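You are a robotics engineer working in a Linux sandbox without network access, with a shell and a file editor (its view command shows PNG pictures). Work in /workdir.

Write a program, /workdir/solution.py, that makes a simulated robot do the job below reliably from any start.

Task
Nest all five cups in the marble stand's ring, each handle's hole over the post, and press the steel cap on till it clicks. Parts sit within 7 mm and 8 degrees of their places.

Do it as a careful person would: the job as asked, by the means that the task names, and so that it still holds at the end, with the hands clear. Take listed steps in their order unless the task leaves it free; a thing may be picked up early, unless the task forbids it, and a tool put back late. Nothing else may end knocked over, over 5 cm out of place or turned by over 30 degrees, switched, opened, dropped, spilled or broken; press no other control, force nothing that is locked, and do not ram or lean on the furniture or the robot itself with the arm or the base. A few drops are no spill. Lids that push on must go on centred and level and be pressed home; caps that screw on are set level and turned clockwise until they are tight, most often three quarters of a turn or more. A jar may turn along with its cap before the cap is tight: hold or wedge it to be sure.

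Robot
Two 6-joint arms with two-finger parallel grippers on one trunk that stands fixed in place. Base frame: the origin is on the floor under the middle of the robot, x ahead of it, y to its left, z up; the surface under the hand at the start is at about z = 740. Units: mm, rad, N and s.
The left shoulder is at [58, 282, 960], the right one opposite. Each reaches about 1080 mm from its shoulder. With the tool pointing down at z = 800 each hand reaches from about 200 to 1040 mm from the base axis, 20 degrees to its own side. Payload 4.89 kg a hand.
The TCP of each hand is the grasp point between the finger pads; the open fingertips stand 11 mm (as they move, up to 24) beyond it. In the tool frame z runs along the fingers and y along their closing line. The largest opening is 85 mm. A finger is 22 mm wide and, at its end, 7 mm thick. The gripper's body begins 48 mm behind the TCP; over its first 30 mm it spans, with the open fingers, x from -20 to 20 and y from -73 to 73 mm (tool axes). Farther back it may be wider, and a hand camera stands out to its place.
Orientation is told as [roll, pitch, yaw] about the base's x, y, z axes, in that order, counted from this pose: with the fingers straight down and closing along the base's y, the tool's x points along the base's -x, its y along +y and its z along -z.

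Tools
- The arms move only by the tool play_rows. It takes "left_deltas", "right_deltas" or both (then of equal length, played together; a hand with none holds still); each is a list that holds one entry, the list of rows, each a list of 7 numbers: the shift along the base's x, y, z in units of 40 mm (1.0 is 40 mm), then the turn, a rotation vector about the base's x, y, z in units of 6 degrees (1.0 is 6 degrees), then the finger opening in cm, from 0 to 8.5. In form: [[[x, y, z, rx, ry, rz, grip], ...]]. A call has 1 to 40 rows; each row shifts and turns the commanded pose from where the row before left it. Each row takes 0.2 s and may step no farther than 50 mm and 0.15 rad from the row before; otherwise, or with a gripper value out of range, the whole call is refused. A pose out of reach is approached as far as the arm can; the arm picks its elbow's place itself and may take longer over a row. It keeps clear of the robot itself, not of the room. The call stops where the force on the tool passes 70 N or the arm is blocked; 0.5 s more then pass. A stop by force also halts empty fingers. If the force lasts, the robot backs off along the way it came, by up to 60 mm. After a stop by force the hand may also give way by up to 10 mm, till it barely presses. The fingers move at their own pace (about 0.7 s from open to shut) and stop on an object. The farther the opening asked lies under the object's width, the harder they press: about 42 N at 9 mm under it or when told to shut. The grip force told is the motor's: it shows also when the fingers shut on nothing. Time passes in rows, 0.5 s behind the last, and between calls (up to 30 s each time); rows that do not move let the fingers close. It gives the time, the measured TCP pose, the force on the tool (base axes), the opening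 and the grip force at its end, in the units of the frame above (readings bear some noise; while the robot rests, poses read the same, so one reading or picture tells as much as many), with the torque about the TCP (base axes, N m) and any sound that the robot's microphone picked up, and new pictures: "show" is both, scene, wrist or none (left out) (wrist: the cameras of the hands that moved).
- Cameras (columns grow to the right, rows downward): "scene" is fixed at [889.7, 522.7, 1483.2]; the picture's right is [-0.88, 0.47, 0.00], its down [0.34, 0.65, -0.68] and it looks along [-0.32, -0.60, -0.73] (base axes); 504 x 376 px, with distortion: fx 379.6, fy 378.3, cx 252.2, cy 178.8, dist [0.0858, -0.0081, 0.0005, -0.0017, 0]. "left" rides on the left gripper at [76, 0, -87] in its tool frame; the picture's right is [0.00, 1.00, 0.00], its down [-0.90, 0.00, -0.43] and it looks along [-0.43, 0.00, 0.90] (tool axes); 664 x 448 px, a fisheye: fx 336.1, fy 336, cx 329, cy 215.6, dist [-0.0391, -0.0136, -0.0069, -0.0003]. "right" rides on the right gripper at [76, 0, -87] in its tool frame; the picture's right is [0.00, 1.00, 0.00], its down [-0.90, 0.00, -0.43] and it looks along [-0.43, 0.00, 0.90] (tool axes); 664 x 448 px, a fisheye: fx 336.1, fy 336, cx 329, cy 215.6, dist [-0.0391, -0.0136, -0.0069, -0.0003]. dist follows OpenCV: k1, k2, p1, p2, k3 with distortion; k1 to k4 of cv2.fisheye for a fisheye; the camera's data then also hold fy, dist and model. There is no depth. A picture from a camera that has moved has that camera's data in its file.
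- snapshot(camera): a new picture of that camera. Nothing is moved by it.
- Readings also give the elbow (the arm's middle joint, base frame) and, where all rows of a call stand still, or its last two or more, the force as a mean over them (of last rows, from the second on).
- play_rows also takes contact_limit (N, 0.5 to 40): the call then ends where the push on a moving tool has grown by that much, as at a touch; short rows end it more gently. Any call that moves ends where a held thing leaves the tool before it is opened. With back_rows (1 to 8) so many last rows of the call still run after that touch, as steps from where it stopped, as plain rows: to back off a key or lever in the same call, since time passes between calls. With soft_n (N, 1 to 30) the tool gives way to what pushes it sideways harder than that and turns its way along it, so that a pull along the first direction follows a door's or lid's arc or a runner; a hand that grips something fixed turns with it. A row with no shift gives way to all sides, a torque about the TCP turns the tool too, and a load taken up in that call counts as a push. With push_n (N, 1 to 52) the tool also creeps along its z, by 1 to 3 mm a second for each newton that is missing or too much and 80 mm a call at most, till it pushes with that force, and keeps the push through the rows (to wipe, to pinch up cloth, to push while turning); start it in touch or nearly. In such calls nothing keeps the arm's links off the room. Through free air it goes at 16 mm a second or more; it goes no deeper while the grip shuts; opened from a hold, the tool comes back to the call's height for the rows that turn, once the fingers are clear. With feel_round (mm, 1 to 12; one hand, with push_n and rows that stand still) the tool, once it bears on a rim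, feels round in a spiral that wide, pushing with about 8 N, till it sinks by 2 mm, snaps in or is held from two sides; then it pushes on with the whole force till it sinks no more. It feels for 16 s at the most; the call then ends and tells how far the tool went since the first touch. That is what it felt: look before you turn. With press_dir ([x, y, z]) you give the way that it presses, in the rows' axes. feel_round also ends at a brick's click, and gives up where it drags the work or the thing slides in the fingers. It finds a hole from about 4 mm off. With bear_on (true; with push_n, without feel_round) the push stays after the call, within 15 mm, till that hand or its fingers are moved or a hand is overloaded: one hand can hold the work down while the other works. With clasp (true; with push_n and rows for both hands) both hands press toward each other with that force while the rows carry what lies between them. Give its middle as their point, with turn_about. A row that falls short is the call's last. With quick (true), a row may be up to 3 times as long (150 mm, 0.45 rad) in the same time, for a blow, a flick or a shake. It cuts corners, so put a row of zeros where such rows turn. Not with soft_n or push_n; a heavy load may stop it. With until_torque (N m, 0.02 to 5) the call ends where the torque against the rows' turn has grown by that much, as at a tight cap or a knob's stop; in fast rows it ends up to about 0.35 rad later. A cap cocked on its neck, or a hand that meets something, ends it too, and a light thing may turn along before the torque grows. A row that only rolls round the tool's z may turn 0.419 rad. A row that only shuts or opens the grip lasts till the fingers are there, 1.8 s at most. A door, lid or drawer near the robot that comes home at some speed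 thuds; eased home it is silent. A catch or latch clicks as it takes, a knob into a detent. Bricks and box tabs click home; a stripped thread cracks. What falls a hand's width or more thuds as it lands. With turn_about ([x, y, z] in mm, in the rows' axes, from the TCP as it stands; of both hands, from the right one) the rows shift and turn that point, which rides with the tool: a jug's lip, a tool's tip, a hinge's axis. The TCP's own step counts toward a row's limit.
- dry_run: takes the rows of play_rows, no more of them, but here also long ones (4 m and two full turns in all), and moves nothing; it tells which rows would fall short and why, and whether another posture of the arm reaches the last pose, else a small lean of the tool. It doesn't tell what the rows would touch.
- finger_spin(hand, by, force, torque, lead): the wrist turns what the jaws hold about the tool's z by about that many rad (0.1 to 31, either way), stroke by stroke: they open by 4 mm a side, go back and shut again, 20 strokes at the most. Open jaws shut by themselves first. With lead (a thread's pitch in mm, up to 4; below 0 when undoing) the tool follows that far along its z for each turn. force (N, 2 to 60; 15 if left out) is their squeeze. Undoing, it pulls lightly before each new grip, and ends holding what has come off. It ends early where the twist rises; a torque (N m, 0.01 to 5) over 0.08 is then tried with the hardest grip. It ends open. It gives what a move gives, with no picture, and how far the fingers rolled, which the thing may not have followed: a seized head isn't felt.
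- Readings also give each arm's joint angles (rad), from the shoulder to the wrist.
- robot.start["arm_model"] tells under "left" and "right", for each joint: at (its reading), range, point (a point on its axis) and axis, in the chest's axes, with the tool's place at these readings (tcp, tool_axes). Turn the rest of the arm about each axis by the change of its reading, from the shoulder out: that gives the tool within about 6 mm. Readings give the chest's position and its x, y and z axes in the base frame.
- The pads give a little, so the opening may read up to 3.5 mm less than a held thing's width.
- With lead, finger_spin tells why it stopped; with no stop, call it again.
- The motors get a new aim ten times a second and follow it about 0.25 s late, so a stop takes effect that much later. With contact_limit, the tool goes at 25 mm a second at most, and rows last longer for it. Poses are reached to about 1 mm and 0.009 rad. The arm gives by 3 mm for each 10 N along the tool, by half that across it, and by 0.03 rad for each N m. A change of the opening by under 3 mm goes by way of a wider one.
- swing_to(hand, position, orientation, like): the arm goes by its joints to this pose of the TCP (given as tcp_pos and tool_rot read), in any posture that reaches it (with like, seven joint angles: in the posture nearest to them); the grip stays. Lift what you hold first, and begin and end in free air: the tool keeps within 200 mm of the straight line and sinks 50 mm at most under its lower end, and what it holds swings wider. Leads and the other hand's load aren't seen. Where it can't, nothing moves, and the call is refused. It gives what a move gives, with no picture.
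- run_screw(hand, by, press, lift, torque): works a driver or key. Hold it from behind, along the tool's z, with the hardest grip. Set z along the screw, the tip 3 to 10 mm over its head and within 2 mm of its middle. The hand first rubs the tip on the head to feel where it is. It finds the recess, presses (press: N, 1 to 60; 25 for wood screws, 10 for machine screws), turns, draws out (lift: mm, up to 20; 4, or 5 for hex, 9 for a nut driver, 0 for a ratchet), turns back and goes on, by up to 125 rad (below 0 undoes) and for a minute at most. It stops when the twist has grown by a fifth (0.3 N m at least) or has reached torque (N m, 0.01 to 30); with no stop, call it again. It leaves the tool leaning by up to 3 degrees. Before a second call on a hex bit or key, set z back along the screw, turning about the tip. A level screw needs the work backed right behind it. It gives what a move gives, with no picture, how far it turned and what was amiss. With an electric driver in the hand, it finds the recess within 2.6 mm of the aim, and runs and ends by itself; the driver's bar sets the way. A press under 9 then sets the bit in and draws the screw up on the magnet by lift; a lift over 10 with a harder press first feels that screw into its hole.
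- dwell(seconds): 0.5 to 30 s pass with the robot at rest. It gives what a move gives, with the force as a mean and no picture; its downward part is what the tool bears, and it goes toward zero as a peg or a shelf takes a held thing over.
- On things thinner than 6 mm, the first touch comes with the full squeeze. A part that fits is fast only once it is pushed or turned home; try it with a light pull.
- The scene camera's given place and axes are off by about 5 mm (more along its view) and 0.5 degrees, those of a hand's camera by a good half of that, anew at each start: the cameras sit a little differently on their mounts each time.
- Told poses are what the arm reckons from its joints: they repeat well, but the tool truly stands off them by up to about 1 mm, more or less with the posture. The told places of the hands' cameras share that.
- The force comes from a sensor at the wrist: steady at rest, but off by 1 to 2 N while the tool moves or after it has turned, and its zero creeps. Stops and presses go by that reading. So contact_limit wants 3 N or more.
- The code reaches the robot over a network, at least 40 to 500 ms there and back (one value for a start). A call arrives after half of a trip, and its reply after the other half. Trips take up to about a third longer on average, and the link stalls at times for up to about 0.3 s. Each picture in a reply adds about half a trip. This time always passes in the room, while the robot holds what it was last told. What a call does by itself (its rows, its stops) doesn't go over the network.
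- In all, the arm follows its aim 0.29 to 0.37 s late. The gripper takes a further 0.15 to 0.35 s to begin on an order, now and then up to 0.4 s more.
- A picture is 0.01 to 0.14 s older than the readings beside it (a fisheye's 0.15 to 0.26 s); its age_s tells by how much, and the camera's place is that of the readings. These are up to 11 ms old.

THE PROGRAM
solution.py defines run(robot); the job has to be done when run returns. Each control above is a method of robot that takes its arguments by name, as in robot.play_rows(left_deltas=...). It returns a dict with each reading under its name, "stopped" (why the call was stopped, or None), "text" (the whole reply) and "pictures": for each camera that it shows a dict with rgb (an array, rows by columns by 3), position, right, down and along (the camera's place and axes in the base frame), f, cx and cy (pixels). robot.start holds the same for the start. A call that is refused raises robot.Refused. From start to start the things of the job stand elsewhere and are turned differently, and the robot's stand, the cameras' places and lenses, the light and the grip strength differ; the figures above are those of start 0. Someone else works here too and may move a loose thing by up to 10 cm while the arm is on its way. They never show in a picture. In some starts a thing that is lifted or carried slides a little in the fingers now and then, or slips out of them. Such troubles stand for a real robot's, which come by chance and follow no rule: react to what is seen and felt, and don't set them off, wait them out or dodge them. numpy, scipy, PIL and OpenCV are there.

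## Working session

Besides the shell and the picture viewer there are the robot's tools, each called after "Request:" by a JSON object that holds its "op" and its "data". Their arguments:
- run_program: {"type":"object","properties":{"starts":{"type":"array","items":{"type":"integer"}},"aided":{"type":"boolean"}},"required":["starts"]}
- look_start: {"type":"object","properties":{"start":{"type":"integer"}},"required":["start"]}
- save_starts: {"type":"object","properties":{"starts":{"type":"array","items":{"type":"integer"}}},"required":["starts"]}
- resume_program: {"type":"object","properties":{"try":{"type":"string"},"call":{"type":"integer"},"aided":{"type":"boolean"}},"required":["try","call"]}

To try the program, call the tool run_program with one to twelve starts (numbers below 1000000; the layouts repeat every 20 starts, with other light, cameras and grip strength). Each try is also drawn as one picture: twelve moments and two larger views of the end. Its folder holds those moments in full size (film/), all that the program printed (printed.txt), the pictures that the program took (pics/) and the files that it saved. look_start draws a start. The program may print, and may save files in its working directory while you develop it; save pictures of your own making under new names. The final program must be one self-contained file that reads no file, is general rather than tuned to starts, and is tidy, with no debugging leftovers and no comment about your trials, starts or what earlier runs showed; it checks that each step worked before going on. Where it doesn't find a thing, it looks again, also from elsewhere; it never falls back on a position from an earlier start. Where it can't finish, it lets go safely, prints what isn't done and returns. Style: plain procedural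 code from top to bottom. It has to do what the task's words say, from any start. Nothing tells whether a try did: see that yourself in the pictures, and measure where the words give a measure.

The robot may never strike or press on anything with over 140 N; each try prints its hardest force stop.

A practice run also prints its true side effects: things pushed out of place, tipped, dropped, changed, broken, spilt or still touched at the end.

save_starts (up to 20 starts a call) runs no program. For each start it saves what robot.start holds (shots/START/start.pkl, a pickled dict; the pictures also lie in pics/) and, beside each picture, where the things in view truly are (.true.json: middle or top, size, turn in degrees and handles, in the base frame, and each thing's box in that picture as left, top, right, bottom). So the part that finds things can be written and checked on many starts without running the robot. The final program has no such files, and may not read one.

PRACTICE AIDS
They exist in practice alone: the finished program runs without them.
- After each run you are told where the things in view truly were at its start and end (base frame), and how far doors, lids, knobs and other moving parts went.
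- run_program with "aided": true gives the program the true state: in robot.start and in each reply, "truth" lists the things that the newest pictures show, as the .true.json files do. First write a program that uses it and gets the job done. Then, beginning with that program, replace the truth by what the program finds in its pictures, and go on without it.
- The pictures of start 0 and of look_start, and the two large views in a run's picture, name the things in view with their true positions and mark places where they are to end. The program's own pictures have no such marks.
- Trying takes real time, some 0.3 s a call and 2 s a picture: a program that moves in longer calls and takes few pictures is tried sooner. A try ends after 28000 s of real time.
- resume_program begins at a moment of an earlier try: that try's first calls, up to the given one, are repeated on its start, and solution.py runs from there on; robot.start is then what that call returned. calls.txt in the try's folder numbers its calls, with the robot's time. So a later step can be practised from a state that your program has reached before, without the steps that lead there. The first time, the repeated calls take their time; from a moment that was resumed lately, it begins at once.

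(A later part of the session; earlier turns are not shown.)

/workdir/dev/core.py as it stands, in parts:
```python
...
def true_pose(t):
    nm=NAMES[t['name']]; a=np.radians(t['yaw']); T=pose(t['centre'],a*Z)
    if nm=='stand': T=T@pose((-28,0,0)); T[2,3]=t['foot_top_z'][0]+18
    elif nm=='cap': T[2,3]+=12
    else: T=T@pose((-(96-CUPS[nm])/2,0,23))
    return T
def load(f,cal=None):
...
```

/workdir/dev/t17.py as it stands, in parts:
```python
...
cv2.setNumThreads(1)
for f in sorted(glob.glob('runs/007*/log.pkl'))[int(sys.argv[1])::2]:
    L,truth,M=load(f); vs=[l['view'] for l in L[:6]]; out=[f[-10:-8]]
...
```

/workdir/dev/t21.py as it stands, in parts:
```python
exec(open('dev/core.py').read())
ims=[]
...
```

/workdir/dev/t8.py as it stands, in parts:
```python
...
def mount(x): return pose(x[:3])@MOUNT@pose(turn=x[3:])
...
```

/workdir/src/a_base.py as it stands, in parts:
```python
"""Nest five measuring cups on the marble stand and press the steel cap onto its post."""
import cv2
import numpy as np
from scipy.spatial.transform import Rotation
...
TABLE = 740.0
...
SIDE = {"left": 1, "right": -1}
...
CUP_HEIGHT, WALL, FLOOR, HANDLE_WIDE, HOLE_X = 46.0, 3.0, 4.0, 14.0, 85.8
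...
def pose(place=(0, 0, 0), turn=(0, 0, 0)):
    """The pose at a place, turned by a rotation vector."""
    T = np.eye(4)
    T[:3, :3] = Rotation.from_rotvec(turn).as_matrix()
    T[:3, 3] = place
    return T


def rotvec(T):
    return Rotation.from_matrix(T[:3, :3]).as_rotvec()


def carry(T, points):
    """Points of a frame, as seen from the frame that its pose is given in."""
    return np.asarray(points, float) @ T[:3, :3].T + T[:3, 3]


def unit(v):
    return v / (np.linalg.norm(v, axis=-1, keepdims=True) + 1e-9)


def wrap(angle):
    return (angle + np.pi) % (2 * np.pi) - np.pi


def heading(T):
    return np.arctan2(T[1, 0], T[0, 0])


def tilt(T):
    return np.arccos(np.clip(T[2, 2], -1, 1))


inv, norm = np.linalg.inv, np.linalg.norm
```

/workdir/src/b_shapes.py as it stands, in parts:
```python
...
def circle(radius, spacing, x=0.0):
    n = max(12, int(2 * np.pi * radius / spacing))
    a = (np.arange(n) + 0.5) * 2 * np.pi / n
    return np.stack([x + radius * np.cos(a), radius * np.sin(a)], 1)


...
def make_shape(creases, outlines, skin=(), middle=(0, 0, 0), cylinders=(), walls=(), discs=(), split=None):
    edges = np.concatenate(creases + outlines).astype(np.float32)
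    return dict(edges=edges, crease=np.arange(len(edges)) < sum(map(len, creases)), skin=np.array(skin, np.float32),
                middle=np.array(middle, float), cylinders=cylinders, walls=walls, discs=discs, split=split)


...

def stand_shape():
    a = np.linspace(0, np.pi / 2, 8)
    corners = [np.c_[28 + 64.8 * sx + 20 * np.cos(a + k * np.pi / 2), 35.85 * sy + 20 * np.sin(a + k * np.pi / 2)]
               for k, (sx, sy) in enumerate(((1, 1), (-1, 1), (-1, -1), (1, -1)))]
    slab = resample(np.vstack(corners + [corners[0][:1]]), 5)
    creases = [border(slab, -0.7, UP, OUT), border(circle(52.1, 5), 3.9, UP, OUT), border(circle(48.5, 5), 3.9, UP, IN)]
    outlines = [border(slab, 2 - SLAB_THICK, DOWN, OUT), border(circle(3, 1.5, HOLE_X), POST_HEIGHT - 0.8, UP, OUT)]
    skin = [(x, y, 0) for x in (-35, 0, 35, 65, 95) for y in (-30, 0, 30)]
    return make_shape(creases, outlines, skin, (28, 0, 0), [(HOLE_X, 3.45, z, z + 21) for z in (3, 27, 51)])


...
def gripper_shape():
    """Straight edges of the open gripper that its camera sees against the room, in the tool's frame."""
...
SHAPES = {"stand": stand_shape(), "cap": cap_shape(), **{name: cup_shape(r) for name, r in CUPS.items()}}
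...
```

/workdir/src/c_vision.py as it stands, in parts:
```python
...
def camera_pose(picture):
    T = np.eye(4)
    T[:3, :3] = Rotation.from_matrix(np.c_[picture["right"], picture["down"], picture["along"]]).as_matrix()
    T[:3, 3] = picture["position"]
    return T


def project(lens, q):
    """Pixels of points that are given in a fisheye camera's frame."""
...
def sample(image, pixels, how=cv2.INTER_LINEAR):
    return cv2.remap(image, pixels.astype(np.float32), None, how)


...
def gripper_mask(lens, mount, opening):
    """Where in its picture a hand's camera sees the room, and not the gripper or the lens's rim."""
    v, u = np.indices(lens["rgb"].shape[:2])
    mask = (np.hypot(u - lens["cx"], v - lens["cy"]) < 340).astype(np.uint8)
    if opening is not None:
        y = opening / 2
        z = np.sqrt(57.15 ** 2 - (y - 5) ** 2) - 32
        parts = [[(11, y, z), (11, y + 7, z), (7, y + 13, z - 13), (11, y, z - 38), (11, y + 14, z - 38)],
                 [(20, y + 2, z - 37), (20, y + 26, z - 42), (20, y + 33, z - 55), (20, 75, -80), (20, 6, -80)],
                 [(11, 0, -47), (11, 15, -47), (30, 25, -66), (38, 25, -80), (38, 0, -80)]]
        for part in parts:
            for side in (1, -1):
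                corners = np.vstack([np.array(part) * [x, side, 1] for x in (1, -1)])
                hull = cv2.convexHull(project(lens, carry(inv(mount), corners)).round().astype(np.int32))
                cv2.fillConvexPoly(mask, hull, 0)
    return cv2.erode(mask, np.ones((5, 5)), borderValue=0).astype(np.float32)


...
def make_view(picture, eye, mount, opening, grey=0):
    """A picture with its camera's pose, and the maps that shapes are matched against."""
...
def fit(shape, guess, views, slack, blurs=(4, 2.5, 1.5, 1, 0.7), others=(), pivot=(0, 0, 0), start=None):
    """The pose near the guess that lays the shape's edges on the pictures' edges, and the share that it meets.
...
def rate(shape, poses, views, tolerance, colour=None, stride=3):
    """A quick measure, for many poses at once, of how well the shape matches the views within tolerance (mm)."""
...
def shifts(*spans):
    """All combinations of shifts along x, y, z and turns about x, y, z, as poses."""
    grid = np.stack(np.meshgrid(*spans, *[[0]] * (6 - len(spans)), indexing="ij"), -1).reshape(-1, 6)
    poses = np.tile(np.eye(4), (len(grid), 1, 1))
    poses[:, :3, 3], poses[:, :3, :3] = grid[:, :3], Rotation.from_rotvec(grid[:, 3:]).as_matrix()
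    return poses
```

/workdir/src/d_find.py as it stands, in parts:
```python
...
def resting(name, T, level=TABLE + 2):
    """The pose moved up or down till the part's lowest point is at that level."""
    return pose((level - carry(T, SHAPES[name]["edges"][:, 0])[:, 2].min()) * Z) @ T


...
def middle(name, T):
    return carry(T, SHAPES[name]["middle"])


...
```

View /workdir/pics/a.png

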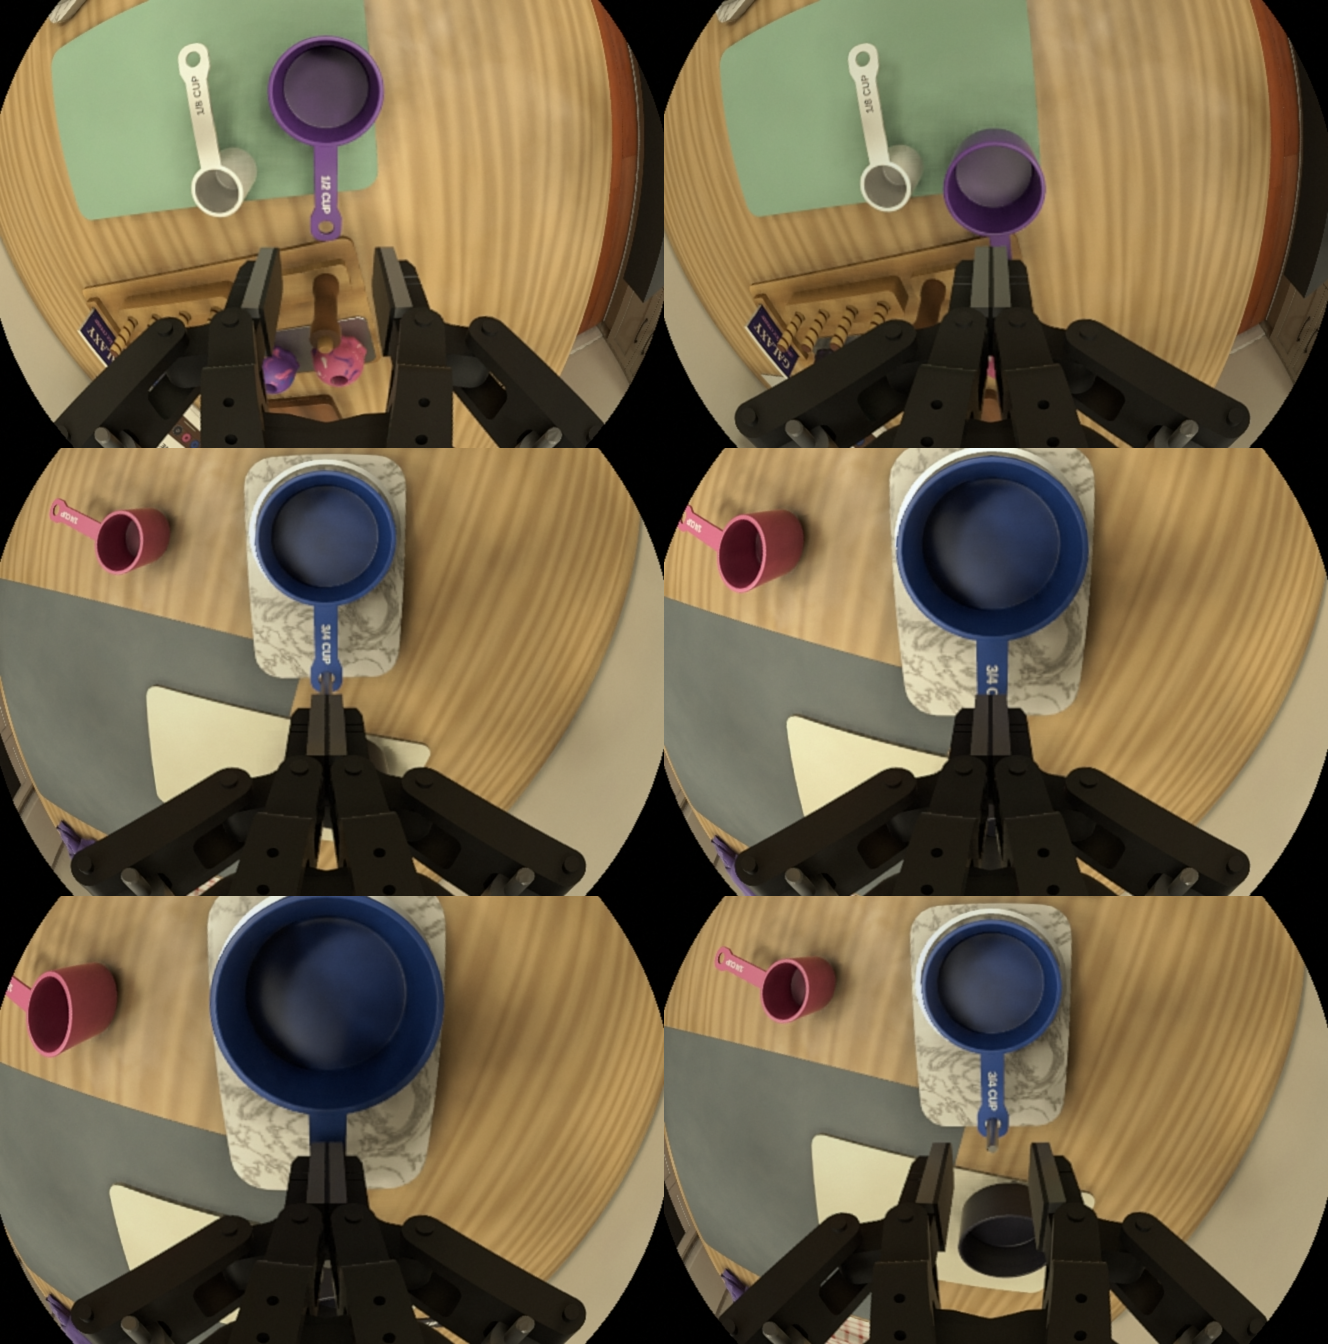

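View /workdir/pics/b.png

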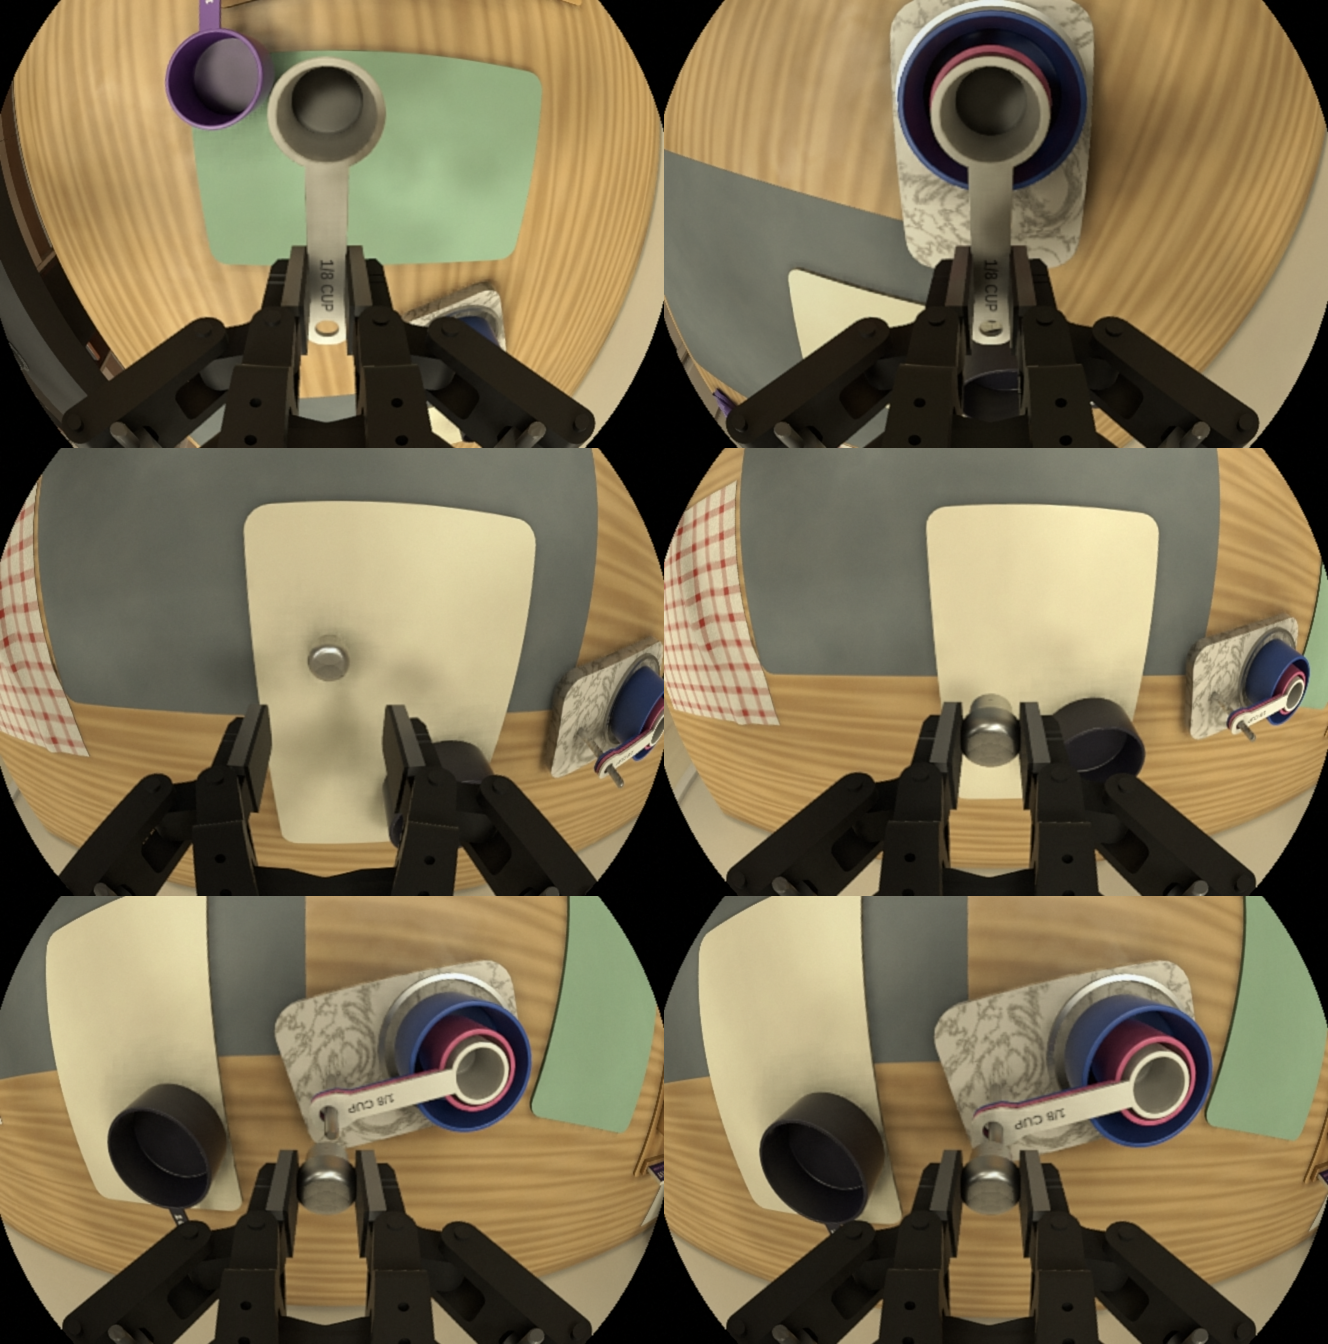

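```bash
cd /workdir; tail -32 runs/005_start4/printed.txt | cut -c1-260 | grep -v '^left\|^chest\|elbow\|joint ang' ; for s in 24 44; do grep -n -i 'snap\|push\|feel\|press\|touch' runs/006_start$s/printed.txt | cut -c1-260 | head; done; tail -25 runs/005_start4/solution.py; python - <<'E'
import pickle,json,glob
d=pickle.load(open('shots/0/start.pkl','rb'))
print(d.keys())
for h in('left','right'): print([j['range'] for j in d['arm_model'][h]['joints']] if 'joints' in d['arm_model'][h] else d['arm_model'][h])
T={}
for f in glob.glob('shots/*/pics/*.true.json'):
    for t in json.load(open(f))['things']:
        T.setdefault(t['name'],[]).append(t['centre']+t['foot_top_z'])
import numpy as np
for n,v in T.items():
    v=np.array(v); print(n,len(v),v.min(0),v.max(0))
E
```

```text
right_tcp_pos: [734.1, -60.2, 867.8]
right_tool_rot: [0.002, -0.004, -0.004]
right_ft_force: [-0.3, 0.1, 1.1]
right_ft_torque: [-0.03, 0.02, 0.02]
right_gripper_width: 23.1
right_gripper_force: 20.9
right joints allow a turn about the tool's z of: [2.618, -3.316]
stopped in row 9 (right hand): the force on the tool changed by as much as was asked; the commanded pose now lies on the row's line, as far along as the tool got
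push 160.3 [734.1, -60.1, 867.7] [0.002, -0.004, -0.004] F [-1.0, -0.3, 6.5] T [-0.07, 0.1, 0.02] w 23.1 20.8 []
['time: 160.3'] 0.0, 1.0]]
push 162.6 [734.7, -59.9, 867.0] [0.002, -0.009, -0.003] F [-0.5, -1.0, 15.2] T [-0.15, 0.1, 0.02] w 23.1 20.9 []
['time: 162.6'] 0.0, 1.0]]
push 165.0 [734.1, -58.2, 849.5] [0.007, -0.009, -0.002] F [-3.1, 4.5, 16.1] T [-0.08, -0.04, 0.03] w 22.8 20.9 []
['time: 165.0'] 04, 0.0001, 1.0]]
push 167.4 [734.8, -57.8, 833.9] [0.016, -0.012, -0.003] F [-6.7, 4.6, 32.1] T [0.07, 0.07, 0.01] w 22.8 21.2 []
['time: 167.4'] 09, 0.0001, 1.0]]
heard: snap
push 169.8 [734.9, -57.5, 833.4] [0.025, -0.014, -0.004] F [-7.0, 3.1, 43.3] T [0.36, 0.27, 0.0] w 22.8 20.8 []
['time: 169.8'] 12, 0.0001, 1.0]]
open 173.3 [735.4, -57.9, 834.6] [0.024, -0.012, -0.003] F [-0.3, 1.0, 0.1] T [-0.16, -0.01, 0.0] w 44.8 0.1 []
[{'name': 'marble cup stand', 'centre': [717.0, -2.0, 788.0], 'size': [170.0, 112.0, 95.0], 'yaw': -74.0, 'tilt': 0, 'foot_top_z': [740.0, 835.0]}, {'name': 'black nesting cup', 'centre': [809.0, -184.0, 768.0], 'size': [142.0, 91.0, 46.0], 'yaw': 6.0, 'tilt':
        move(robot,h,p+UP*100,rest=2,show='wrist'); keep(nm+'_up',h); rep('up',h)
        p=G2-17*R2[:,2]
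        move(robot,h,p+UP*80,R2,rest=2,show='wrist'); keep(nm+'_over',h); rep('over',h)
        move(robot,h,p+UP*(34-3*k),R2,rest=2,show='wrist',contact_limit=4); keep(nm+'_near',h); rep('near',h)
        move(robot,h,p-UP*3,R2,step=4,rest=2,contact_limit=4,show='wrist'); keep(nm+'_in',h); rep('in',h)
        move(robot,h,g=3.0,rest=4); rep('open',h)
        move(robot,h,pose(h)[0]+UP*80,rest=2,show='wrist'); keep(nm+'_after',h)
        print([t for t in S['r']['truth'] if 'cup' in t['name'] and t['name'].startswith(nm)])
    h='right'
    if last!=h: move(robot,last,park[last],DOWN)
    c=np.array(T['steel']['centre'])+UP*(12+8)
    move(robot,h,c+UP*70,DOWN,g=4.5,rest=2,show='wrist'); keep('cap_hover',h)
    move(robot,h,c,DOWN,rest=2,show='wrist'); keep('cap_down',h); rep('down',h)
    move(robot,h,g=0,rest=4); rep('shut',h)
    move(robot,h,c+UP*130,rest=2,show='wrist'); keep('cap_up',h); rep('up',h)
    p=ring+sx*86; p[2]=835+24+8
    move(robot,h,p+UP*20,rest=2,show='wrist'); keep('cap_over',h); rep('over',h)
    move(robot,h,p-UP*25,step=3,contact_limit=4,show='wrist'); keep('cap_touch',h); rep('touch',h); print(S['r']['text'])
    for f in (8,15,25,35,45):
        S['r']=robot.play_rows(right_deltas=[[[0]*7]*8],push_n=f); rep('push',h); print(S['r']['text'].split('\n')[0:1],S['r']['text'].split('chest axes')[1][50:])
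        if 'click' in S['r']['text']: print(S['r']['text']); break
    move(robot,h,g=4.5,rest=4); rep('open',h)
    move(robot,h,pose(h)[0]+UP*70,rest=2,show='wrist'); keep('cap_after',h)
    print(S['r']['truth'][:7])
    dump()
dict_keys(['stopped', 'text', 'time', 'left_tcp_pos', 'left_tool_rot', 'left_ft_force', 'left_ft_torque', 'left_gripper_width', 'left_gripper_force', 'left_joint angles', 'left_elbow', 'right_tcp_pos', 'right_tool_rot', 'right_ft_force', 'right_ft_torque', 'right_gripper_width', 'right_gripper_force', 'right_joint angles', 'right_elbow', 'chest position', 'chest axes', 'pictures', 'arm_model'])
{'at': [0.01571, 0.38432, 0.0, 1.48266, 1.86715, 1.5708, 0.01571], 'range': [[-2.96706, 2.96706], [-1.65806, 1.95477], [0.0, 0.0], [0.03491, 2.86234], [-1.15192, 4.76475], [-2.96706, 2.96706], [-3.05433, 3.05433]], 'point': [[60.0, 420.0, 0.0], [57.8, 282.0, 0.0], [57.8, 282.0, 0.0], [219.2, 410.5, 394.0], [594.1, 404.6, 279.6], [592.1, 277.6, 279.6], [692.1, 276.0, 179.7]], 'axis': [[0.0, 0.0, -1.0], [0.0157, 0.9999, 0.0], [0.0, 0.0, 0.0], [0.0157, 0.9999, 0.0], [-0.0157, -0.9999, 0.0], [0.9999, -0.0157, 0.0002], [-0.0002, -0.0001, 1.0]], 'slides': [False, False, False, False, False, False, False], 'tcp': [692.1, 276.0, 37.6], 'tool_axes': [[-1.0, 0.0001, -0.0002], [0.0001, 1.0, 0.0001], [0.0002, 0.0001, -1.0]]}
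{'at': [-0.03491, -0.00384, 0.0, 1.90189, 1.89839, 1.5708, -0.0356], 'range': [[-2.96706, 2.96706], [-1.65806, 1.95477], [0.0, 0.0], [0.03491, 2.86234], [-1.15192, 4.76475], [-2.96706, 2.96706], [-3.05433, 3.05433]], 'point': [[60.0, -420.0, 0.0], [64.8, -282.1, 0.0], [64.8, -282.1, 0.0], [58.6, -413.0, 425.0], [429.6, -425.9, 299.0], [434.0, -299.0, 299.0], [534.0, -302.5, 199.0]], 'axis': [[0.0, 0.0, 1.0], [0.0349, 0.9994, 0.0], [0.0, 0.0, 0.0], [0.0349, 0.9994, 0.0], [-0.0349, -0.9994, 0.0], [-0.9994, 0.0349, -0.0002], [0.0002, -0.0001, -1.0]], 'slides': [False, False, False, False, False, False, False], 'tcp': [534.0, -302.5, 56.9], 'tool_axes': [[-1.0, -0.0006, -0.0002], [-0.0006, 1.0, -0.0001], [0.0002, -0.0001, -1.0]]}Traceback (most recent call last):
  File "<stdin>", line 8, in <module>
KeyError: 'foot_top_z'
```

```bash
cd /workdir; cat > dev/t22.py <<'E'
exec(open('dev/core.py').read())
ims=[]
CELL=3.
for f in sorted(glob.glob('runs/007*/log.pkl')):
    L,truth,M=load(f); vs=[l['view'] for l in L[:2]]
    P=np.dstack(np.meshgrid(np.arange(800,1200,CELL),np.arange(-650,650,CELL),[TABLE],indexing='ij'))
    T=[];W=[]
    for v in vs:
        q=carry(inv(v['eye']),P); u=project(v['lens'],q); d=norm(q,axis=2)
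        T.append(sample(v['lens']['rgb'],u)); W.append(sample(v['open'],u)*(300/d)**12)
    T=np.array(T);W=np.array(W)
    m=((T*W[...,None]).sum(0)/(W.sum(0)[...,None]+1e-9)).astype('uint8')[::-1,::-1,::-1].copy()
    far=max(carry(true_pose(t),SHAPES[n]['edges'][:,0])[:,0].max() for n,t in truth.items())
    for x in (1000,1100): cv2.line(m,(0,int((1200-x)/CELL)),(30,int((1200-x)/CELL)),(255,0,0))
    y=int((1200-far-60)/CELL); cv2.line(m,(0,y),(500,y),(0,0,255))
    cv2.putText(m,f"{f[-10:-8]} {far:.0f}",(40,15),0,.5,(255,255,255))
    ims.append(m)
cv2.imwrite('pics/a.png',np.vstack([np.hstack(ims[i:i+3]) for i in range(0,12,3)]))
E
python dev/t22.py
```

```text
(no output)
```

View /workdir/pics/a.png

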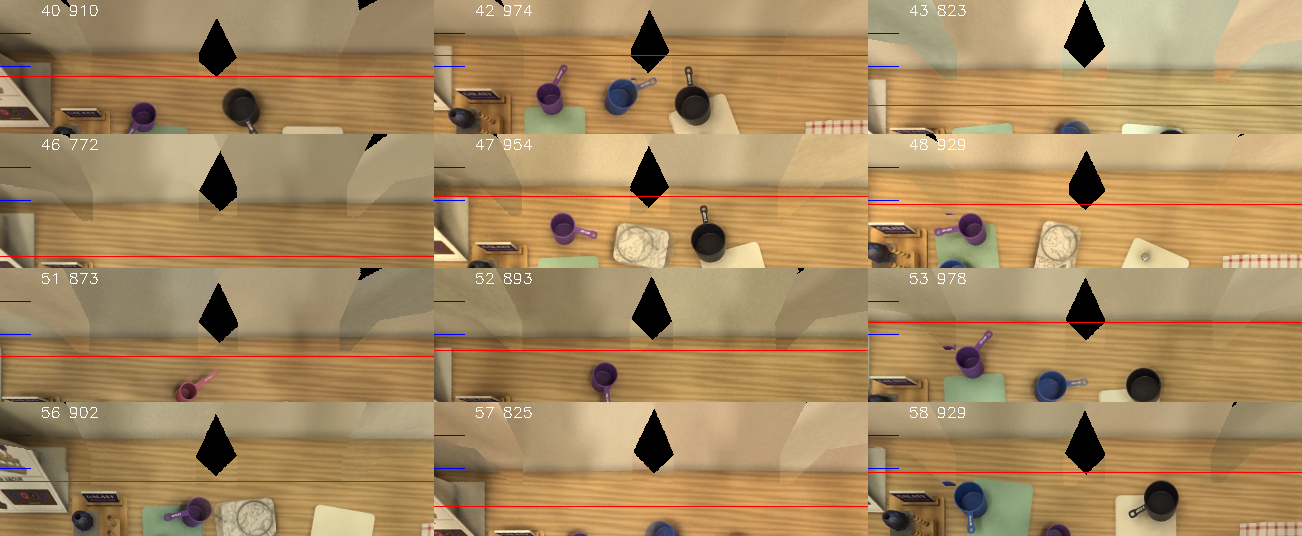

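```bash
cd /workdir; for s in 4 24 44; do tail -8 runs/006_start$s/printed.txt | cut -c1-200; echo; done; tail -22 runs/006_start4/solution.py | cut -c1-220; tail -12 runs/005_start4/calls.txt | cut -c1-250; python - <<'E'
import pickle,json,glob
T={}
for f in glob.glob('shots/*/pics/*.true.json'):
    for t in json.load(open(f))['things']:
        if 'foot_top_z' in t: T.setdefault(t['name'],[]).append(t['centre']+t['foot_top_z'])
        else: T.setdefault(str(t)[:300],[]).append([0]*5)
import numpy as np
for n,v in list(T.items())[:40]:
    v=np.array(v); print(n,len(v),v.min(0),v.max(0))
L=pickle.load(open('runs/005_start4/log.pkl','rb'))
for l in L[-3:]: print(l['name'],[t for t in l['truth'] if 'cap' in t['name']])
E
```

```text
    [0, 0, 30] 86.1 14.0 20.9 [0.3, -6.2, 4.1] [([604.0, 252.0, 797.0], -99.0, 1)] []
    [0, 0, 30] 87.3 14.0 21.3 [0.6, -6.2, 4.0] [([604.0, 252.0, 798.0], -99.0, 1)] []
    [0, 0, 100] 88.7 14.0 21.1 [0.8, -6.3, 4.1] [([604.0, 252.0, 868.0], -99.0, 0)] []
    [0, 0, 100] 89.8 14.0 21.4 [0.5, -6.0, 4.8] [([604.0, 252.0, 867.0], -99.0, 0)] []
    [-100, 0, 100] 91.8 14.0 20.7 [1.0, -4.1, 3.3] [([493.0, 249.0, 866.0], -65.0, 3)] []
    [-100, -100, 100] 94.6 14.0 20.8 [0.6, -6.8, 5.3] [([514.0, 146.0, 866.0], -133.0, 3)] []
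    [0, 0, 100] 96.5 14.0 21.1 [0.2, -6.5, 4.9] [([603.0, 251.0, 866.0], -99.0, 3)] []
    [0, 0, 1] 98.1 14.0 21.0 [0.6, -6.5, 5.2] [([604.0, 251.0, 768.0], -99.0, 0)] []

    [0, 0, 30] 80.1 14.1 42.1 [2.5, 4.1, 2.4] [([603.0, 252.0, 798.0], -99.0, 0)] []
    [0, 0, 30] 81.4 14.1 42.1 [2.6, 4.1, 2.3] [([603.0, 252.0, 798.0], -99.0, 0)] []
    [0, 0, 100] 82.8 14.1 41.8 [2.7, 3.3, 1.9] [([604.0, 252.0, 868.0], -99.0, 0)] []
    [0, 0, 100] 84.0 14.1 41.4 [3.0, 3.6, 2.5] [([604.0, 253.0, 867.0], -99.0, 0)] []
    [-100, 0, 100] 86.1 14.1 41.8 [2.2, 2.7, 0.7] [([493.0, 249.0, 866.0], -65.0, 4)] []
    [-100, -100, 100] 88.9 14.1 41.5 [2.4, 4.6, 3.0] [([514.0, 146.0, 866.0], -133.0, 4)] []
    [0, 0, 100] 90.9 14.1 41.6 [2.7, 3.2, 2.0] [([604.0, 251.0, 866.0], -99.0, 4)] []
    [0, 0, 1] 92.5 14.1 41.8 [1.0, 0.8, 11.1] [([604.0, 251.0, 770.0], -99.0, 2)] []

    [0, 0, 30] 84.7 14.0 37.7 [0.1, 0.9, -7.3] [([604.0, 252.0, 798.0], -99.0, 1)] []
    [0, 0, 30] 85.8 14.0 37.6 [0.0, 1.1, -6.9] [([604.0, 252.0, 798.0], -99.0, 0)] []
    [0, 0, 100] 87.1 14.0 37.3 [-0.3, 0.7, -7.2] [([604.0, 252.0, 868.0], -99.0, 1)] []
    [0, 0, 100] 88.2 14.0 37.3 [0.1, 0.5, -6.6] [([604.0, 252.0, 868.0], -99.0, 0)] []
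    [-100, 0, 100] 90.1 14.0 37.8 [0.5, 0.3, -5.0] [([492.0, 250.0, 868.0], -65.0, 0)] []
    [-100, -100, 100] 92.8 14.0 38.1 [-0.3, 0.9, -8.0] [([514.0, 145.0, 866.0], -133.0, 4)] []
    [0, 0, 100] 94.8 14.0 37.5 [-0.2, 0.5, -6.6] [([604.0, 251.0, 866.0], -99.0, 4)] []
    [0, 0, 1] 96.3 14.0 37.8 [-1.8, -1.2, 0.0] [([604.0, 251.0, 770.0], -99.0, 2)] []

    for h in park: move(robot,h,park[h])
    def tr(nm):
        return [(t['centre'],t['yaw'],t['tilt']) for t in S['r']['truth'] if t['name'].startswith(nm) and 'cup' in t['name']]
    last=None
    for nm,h in [('black','right'),('blue','left'),('pink','left'),('white','left')]:
        t=T[nm]; a=np.radians(t['yaw']); ex=np.array([np.cos(a),np.sin(a),0])
        o=np.array(t['centre'])-ex*(96-RAD[nm])/2; o[2]=t['foot_top_z'][1]
        G=o+ex*59.5-UP*1.5
        R=turn(UP*(a+(np.pi if nm=='pink' else 0)))@DOWN
        if nm=='blue': R=turn([0,-.15,0])@R
        if last and last!=h: move(robot,last,park[last],DOWN)
        last=h
        p=G-17*R[:,2]
        move(robot,h,p+UP*90,R,g=3.6,show='wrist')
        move(robot,h,p,R,rest=1)
        move(robot,h,g=0,rest=3); print(nm,S['r'][h+'_gripper_width'],S['r'][h+'_gripper_force'],tr(nm))
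        for d,yw in [([0,0,30],0),([0,0,30],0),([0,0,100],0),([0,0,100],0),([-100,0,100],.6),([-100,-100,100],-.6),([0,0,100],0),([0,0,1],0)]:
            r=move(robot,h,p+d,turn(UP*yw)@R,rest=1)
            print('   ',d,r['time'],r[h+'_gripper_width'],r[h+'_gripper_force'],r[h+'_ft_force'],tr(nm),[l for l in r['text'].split('\n') if 'heard' in l])
            if r['stopped']: break
        move(robot,h,g=3.6,rest=3)
        move(robot,h,pose(h)[0]+UP*80)
53 148.6 s play_rows
54 151.1 s play_rows
55 152.9 s play_rows
56 155.3 s play_rows
57 157.8 s play_rows
58 160.3 s play_rows
59 162.6 s play_rows
60 165.0 s play_rows
61 167.4 s play_rows
62 169.8 s play_rows
63 173.3 s play_rows
64 174.9 s play_rows
marble cup stand 120 [408. -98. 788. 740. 835.] [857.  87. 788. 740. 835.]
black nesting cup 120 [ 373. -349.  763.  734.  786.] [892.  91. 769. 745. 800.]
blue nesting cup 120 [376. -74. 763. 740. 786.] [904. 343. 768. 745. 791.]
purple nesting cup 120 [534.  66. 763. 729. 786.] [925. 368. 770. 745. 802.]
pink nesting cup 120 [ 456. -406.  762.  727.  786.] [836. 131. 771. 745. 803.]
white nesting cup 120 [400. -15. 749. 699. 778.] [703. 317. 768. 745. 801.]
steel end cap 120 [ 431. -348.  751.  734.  764.] [842. 206. 757. 745. 769.]
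green drying mat 111 [588. 128. 742. 740. 745.] [816. 347. 742. 740. 745.]
cream drying mat 105 [ 599. -360.  742.  740.  745.] [ 773. -141.  742.  740.  745.]
stand pillar 240 [516. 302. 789. 747. 831.] [668. 502. 789. 747. 831.]
wafer roll 447 [616. 302. 783. 746. 821.] [824. 502. 783. 746. 821.]
topping board 36 [651. 400. 755. 740. 770.] [751. 550. 755. 740. 770.]
{'name': 'purple t-shirt', 'centre': [389.0, -657.0, 771.0], 'corners': [[285.0, -599.0, 759.0], [350.0, -769.0, 752.0], [480.0, -665.0, 801.0], [449.0, -563.0, 748.0]], 'top_z': 835.0, 'own_corners': [[333.0, -736.0, 742.0], [312.0, -562.0, 745.0], [380.0, -591.0, 741.0], [389.0, -678.0, 741.0]], ' 6 [0 0 0 0 0] [0 0 0 0 0]
{'name': 'checked dishcloth', 'centre': [651.0, -650.0, 742.0], 'corners': [[514.0, -521.0, 741.0], [513.0, -781.0, 741.0], [790.0, -786.0, 741.0], [785.0, -514.0, 741.0]], 'top_z': 760.0, 'own_corners': [[514.0, -521.0, 741.0], [513.0, -781.0, 741.0], [790.0, -786.0, 741.0], [785.0, -514.0, 741.0]] 9 [0 0 0 0 0] [0 0 0 0 0]
galaxy sign 6 [797. 435. 772. 746. 798.] [797. 485. 772. 746. 798.]
pink ice cream ball 51 [526. 390. 771. 749. 794.] [626. 590. 771. 749. 794.]
purple ice cream ball 27 [596. 390. 771. 749. 794.] [696. 590. 771. 749. 794.]
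{'name': 'purple t-shirt', 'centre': [339.0, -707.0, 771.0], 'corners': [[235.0, -649.0, 759.0], [300.0, -819.0, 752.0], [430.0, -715.0, 801.0], [399.0, -613.0, 748.0]], 'top_z': 835.0, 'own_corners': [[283.0, -786.0, 742.0], [262.0, -612.0, 745.0], [330.0, -641.0, 741.0], [339.0, -728.0, 741.0]], ' 6 [0 0 0 0 0] [0 0 0 0 0]
blue ice cream ball 9 [666. 440. 771. 749. 794.] [716. 590. 771. 749. 794.]
{'name': 'checked dishcloth', 'centre': [601.0, -700.0, 742.0], 'corners': [[464.0, -571.0, 741.0], [463.0, -831.0, 741.0], [740.0, -836.0, 741.0], [735.0, -564.0, 741.0]], 'top_z': 760.0, 'own_corners': [[464.0, -571.0, 741.0], [463.0, -831.0, 741.0], [740.0, -836.0, 741.0], [735.0, -564.0, 741.0]] 3 [0 0 0 0 0] [0 0 0 0 0]
{'name': 'checked dishcloth', 'centre': [701.0, -600.0, 742.0], 'corners': [[564.0, -471.0, 741.0], [562.0, -731.0, 741.0], [839.0, -736.0, 741.0], [835.0, -464.0, 741.0]], 'top_z': 760.0, 'own_corners': [[564.0, -471.0, 741.0], [562.0, -731.0, 741.0], [839.0, -736.0, 741.0], [835.0, -464.0, 741.0]] 3 [0 0 0 0 0] [0 0 0 0 0]
cap_over [{'name': 'steel end cap', 'centre': [734.0, -60.0, 866.0], 'size': [24.0, 24.0, 24.0], 'yaw': 163.0, 'tilt': 0, 'foot_top_z': [854.0, 878.0]}]
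cap_touch [{'name': 'steel end cap', 'centre': [735.0, -60.0, 847.0], 'size': [24.0, 24.0, 24.0], 'yaw': 163.0, 'tilt': 0, 'foot_top_z': [835.0, 859.0]}]
cap_after [{'name': 'steel end cap', 'centre': [734.0, -58.0, 836.0], 'size': [24.0, 24.0, 24.0], 'yaw': 165.0, 'tilt': 0, 'foot_top_z': [824.0, 848.0]}]
```

```bash
cd /workdir; python - <<'E'
import re
p='src/a_base.py'; s=open(p).read()
s=s.replace('import cv2\nimport numpy','from types import SimpleNamespace\n\nimport cv2\nimport numpy')
s=s.replace('''def carry(T, points):
    """Points of a frame, as seen from the frame that its pose is given in."""
    return np.asarray(points, float) @ T[:3, :3].T + T[:3, 3]
''','''def carry(T, points):
    """Points of a frame, as seen from the frame that its pose is given in; T may be many poses."""
    return np.asarray(points, float) @ T[..., :3, :3].swapaxes(-1, -2) + (T[..., None, :3, 3] if T.ndim > 2 else T[:3, 3])


def spins(count):
    """Turns about z, evenly spread over the circle."""
    return np.array([pose(turn=2 * np.pi * k / count * Z) for k in range(count)])
''')
s=s.replace('''def tilt(T):
    return np.arccos(np.clip(T[2, 2], -1, 1))
''','''def tilt(T):
    return np.arccos(np.clip(T[..., 2, 2], -1, 1))


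def tip_reach(opening):
    """How far the fingertips stand beyond the TCP."""
    return np.sqrt(57.15 ** 2 - (opening / 2 - 5) ** 2) - 32
''')
open(p,'w').write(s)
p='src/c_vision.py'; s=open(p).read()
s=s.replace('''        y = opening / 2
        z = np.sqrt(57.15 ** 2 - (y - 5) ** 2) - 32
''','''        y, z = opening / 2, tip_reach(opening)
''')
s+='''

def calibrate(pictures):
    """The camera's true pose in the tool's frame, from where its pictures show the open fingers."""
    shape, steps = gripper_shape(), np.arange(-11, 11.5)
    given = camera_pose(dict(right=Y, down=(-0.9028, 0, -0.43), along=(-0.43, 0, 0.9028), position=(76.2, 0, -86.7)))
    views, tried = [make_view(picture, given, given, None) for picture in pictures], shifts(steps, steps, steps)
    T, _ = fit(shape, pose(), views, (3, 3, 3, 0.005, 0.005, 0.005), (3, 2, 1.5, 1, 0.7, 0.7), pivot=given[:3, 3],
               start=tried[np.argmax(rate(shape, tried, views, 0.7))])
    return inv(T) @ given
'''
open(p,'w').write(s)
p='src/b_shapes.py'; s=open(p).read()
s=s.replace('''def stand_shape():
''','''def stand_shape(filled=False):
''')
s=s.replace('''    skin = [(x, y, 0) for x in (-35, 0, 35, 65, 95) for y in (-30, 0, 30)]
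    return make_shape(creases, outlines, skin, (28, 0, 0), [(HOLE_X, 3.45, z, z + 21) for z in (3, 27, 51)])
''','''    post = [(HOLE_X, 3.45, z, z + 21) for z in (3, 27, 51)]
    skin = [(x, y, 0) for x in ((65, 80, 95) if filled else (-35, 0, 35, 65, 95)) for y in (-35, -25, 25, 35)]
    cups = ([(46, 0, CUP_HEIGHT + 2)], [(46, CUP_HEIGHT)]) if filled else ()
    return make_shape(creases, outlines, skin, (28, 0, 0), post, *cups)
''')
open(p,'w').write(s)
E
cat > src/e_motion.py <<'E'


# ---------------------------------------------------------------- moving and looking

HAND_DOWN = pose(turn=np.pi * Y)
FULL_STRETCH, FULL_ROLL, FULL_OPEN = 806.0, 2.92, 85.0
HOVER, LIFT = 70.0, 60.0  # the straight stretches before a grasp and above a seat
CORNER, CELL, MAP_SIZE = np.array([150.0, -800.0]), 4.0, (250, 400)  # maps of the table

now = SimpleNamespace()  # the robot, its last reply, and what is known about the room


class Setback(Exception):
    """A step did not go as planned."""


def tool_pose(hand):
    turn = Rotation.from_euler("xyz", now.reply[hand + "_tool_rot"]).as_rotvec()
    return pose(now.reply[hand + "_tcp_pos"], turn) @ HAND_DOWN


def width(hand):
    return now.reply[hand + "_gripper_width"]


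def arm(hand, T):
    """For tool poses: the arm's stretch, its last joint's roll, its level direction, and the forearm's end."""
    shoulder = np.array([60, 420 * SIDE[hand], 960])
    wrist = T[..., :3, 3] - 242 * T[..., :3, 2] - shoulder
    aside = np.arcsin(np.minimum(1, 134 / norm(wrist[..., :2], axis=-1)))
    swing = np.arctan2(wrist[..., 1], wrist[..., 0]) + SIDE[hand] * aside
    out = np.stack([np.cos(swing), np.sin(swing), 0 * swing], -1)
    link = unit(np.cross(T[..., :3, 2], np.cross(Z, out)))
    end = wrist - 100 * link
    roll = np.arctan2(-(T[..., :3, 1] * link).sum(-1), -(T[..., :3, 0] * link).sum(-1))
    return np.hypot((end * out).sum(-1), end[..., 2]), roll, out, end + shoulder


def attitude(hand, T):
    """The tool's yaw, counted on the way that the wrist can turn, and its lean after that yaw."""
    lean = unit(np.cross(-Z, T[:3, 2])) * (np.pi - tilt(T))
    _, roll, out, _ = arm(hand, T)
    about = np.arctan2(out[1], out[0]) + roll
    yaw = about + wrap(heading(pose(turn=-lean) @ T @ HAND_DOWN) - about)
    return np.r_[yaw, carry(pose(turn=-yaw * Z), lean)]


def hand_points(opening, closed=None):
    """Points round the gripper and its camera, in the tool's frame; all but the fingers' leave some room."""
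    y, z = opening / 2, tip_reach(opening if closed is None else closed)
    both = [(11, y, z), (11, y + 7, z), (11, y + 13, z - 15), (25, y + 20, z - 35), (25, y + 38, z - 45),
            (25, 70, -75), (28, 20, -40), (40, 40, -150), (70, 20, -242), (20, 70, -242)]
    half = both + [(-x, y, z) for x, y, z in both] + [(60, 20, -74), (82, 20, -74), (104, 20, -78), (104, 20, -120),
                                                      (-62, 22, -76), (-62, 22, -125)]
    return np.vstack([half, np.array(half) * [1, -1, 1]])


def cells(points):
    at = np.clip((points[..., :2] - CORNER) / CELL, 0, np.subtract(MAP_SIZE, 1)).astype(int)
    return at[..., 0], at[..., 1]


def height_map(*without):
    """How high things reach over each cell of the table, leaving out the named parts."""
    heights = now.clutter.copy()
    for name, T in now.place.items():
        if name not in without:
            points = carry(T, SHAPES[name]["edges"][:, 0])
            np.maximum.at(heights, cells(points), points[:, 2])
    return cv2.dilate(heights, np.ones((5, 5)))


def play(hand, poses, step=45.0, **options):
    """Move the tool straight through the poses, by step mm a row; gives the reason if it stops early."""
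    rows, at = [], tool_pose(hand)
    for T in poses:
        shift, turn = T[:3, 3] - at[:3, 3], rotvec(T @ inv(at))
        count = int(max(norm(shift), 320 * norm(turn)) / step) + 1
        rows += [np.r_[shift / count / 40, turn / count / np.radians(6), now.grip[hand] / 10].round(5).tolist()] * count
        at = T
    for first in range(0, len(rows), 40):
        now.reply = now.robot.play_rows(**{hand + "_deltas": [rows[first:first + 40]]}, **options)
        if now.reply["stopped"]:
            break
    if now.load and width(hand) < now.load.width - max(2, now.load.width / 2):
        name, now.load = now.load.name, None
        now.place[name] = resting(name, now.place[name] if len(rows) < 3 else tool_pose(hand) @ now.held)
        raise Setback("it slipped out of the fingers")
    return now.reply["stopped"]


def move(hand, poses, step=45.0):
    if play(hand, poses, step):
        raise Setback(now.reply["stopped"])


def settle(hand, T):
    """Move a short way to a pose, and correct what the joints' friction leaves over."""
    for _ in range(4):
        move(hand, [T, T], 15)
        if norm(tool_pose(hand)[:2, 3] - T[:2, 3]) < 0.5:
            break


def set_grip(hand, opening):
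    if opening != now.grip[hand]:
        now.grip[hand] = opening
        play(hand, [tool_pose(hand)] * 4)


def parking(hand):
    return pose((400, 430 * SIDE[hand], 1030)) @ HAND_DOWN


def travel(hand, target, opening=None):
    """Rise, cross above everything and come down to the target; the other hand makes room first."""
    if hand != now.hand:
        travel(now.hand, parking(now.hand), FULL_OPEN)
        now.hand = hand
    start, points, pivot = tool_pose(hand), hand_points(max(width(hand), opening or 0), 0), np.zeros(3)
    if now.load:
        points = np.vstack([points, carry(now.held, SHAPES[now.load.name]["edges"][::5, 0])])
        pivot = middle(now.load.name, now.held)
    a, b = (np.r_[attitude(hand, T), carry(T, pivot)] for T in (start, target))
    way = np.array([pose(v[4:], v[0] * Z) @ pose(turn=v[1:4]) @ HAND_DOWN @ pose(-pivot)
                    for v in np.linspace(a, b, int(max(norm(b[4:] - a[4:]) / 28, norm(b[:4] - a[:4]) / 0.08)) + 2)])
    swept = carry(way, points)
    ground = height_map(now.load and now.load.name)[cells(swept)]
    clear = np.maximum(ground + 12, TABLE + (70 if now.load else 112))
    way[:, 2, 3] = np.maximum(way[:, 2, 3], (way[:, 2, 3] + (clear - swept[..., 2]).max(1)).max())
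    front = swept[..., 0].max(1)
    way[:, 0, 3] -= np.maximum(0, front - max(now.wall, front[0], front[-1]))
    for _ in range(3):
        stretch, _, out, _ = arm(hand, way)
        way[:, :3, 3] -= np.maximum(0, stretch - FULL_STRETCH)[:, None] * out
    move(hand, [way[0], way[0]], 30)
    if opening is not None:
        now.grip[hand] = opening
    move(hand, [*(way[1:] if now.load else way[len(way) % 2::2]), way[-1], way[-1], target, target], 32 if now.load else 49)
    off = inv(target) @ tool_pose(hand)
    if norm(off[:3, 3]) > 8 or norm(rotvec(off)) > 0.08:
        raise Setback("the arm did not get there")


def shoot(hand):
    """A picture of the hand's camera at rest, with the tool's pose and the opening."""
    play(hand, [tool_pose(hand)], show="wrist")
    return now.reply["pictures"][hand], tool_pose(hand), width(hand)


def develop(hand, picture, tool, opening):
    return make_view(picture, tool @ now.mount[hand], now.mount[hand], opening, now.grey[hand])


def look(hand):
    return develop(hand, *shoot(hand))
E
```

```text
(no output)
```

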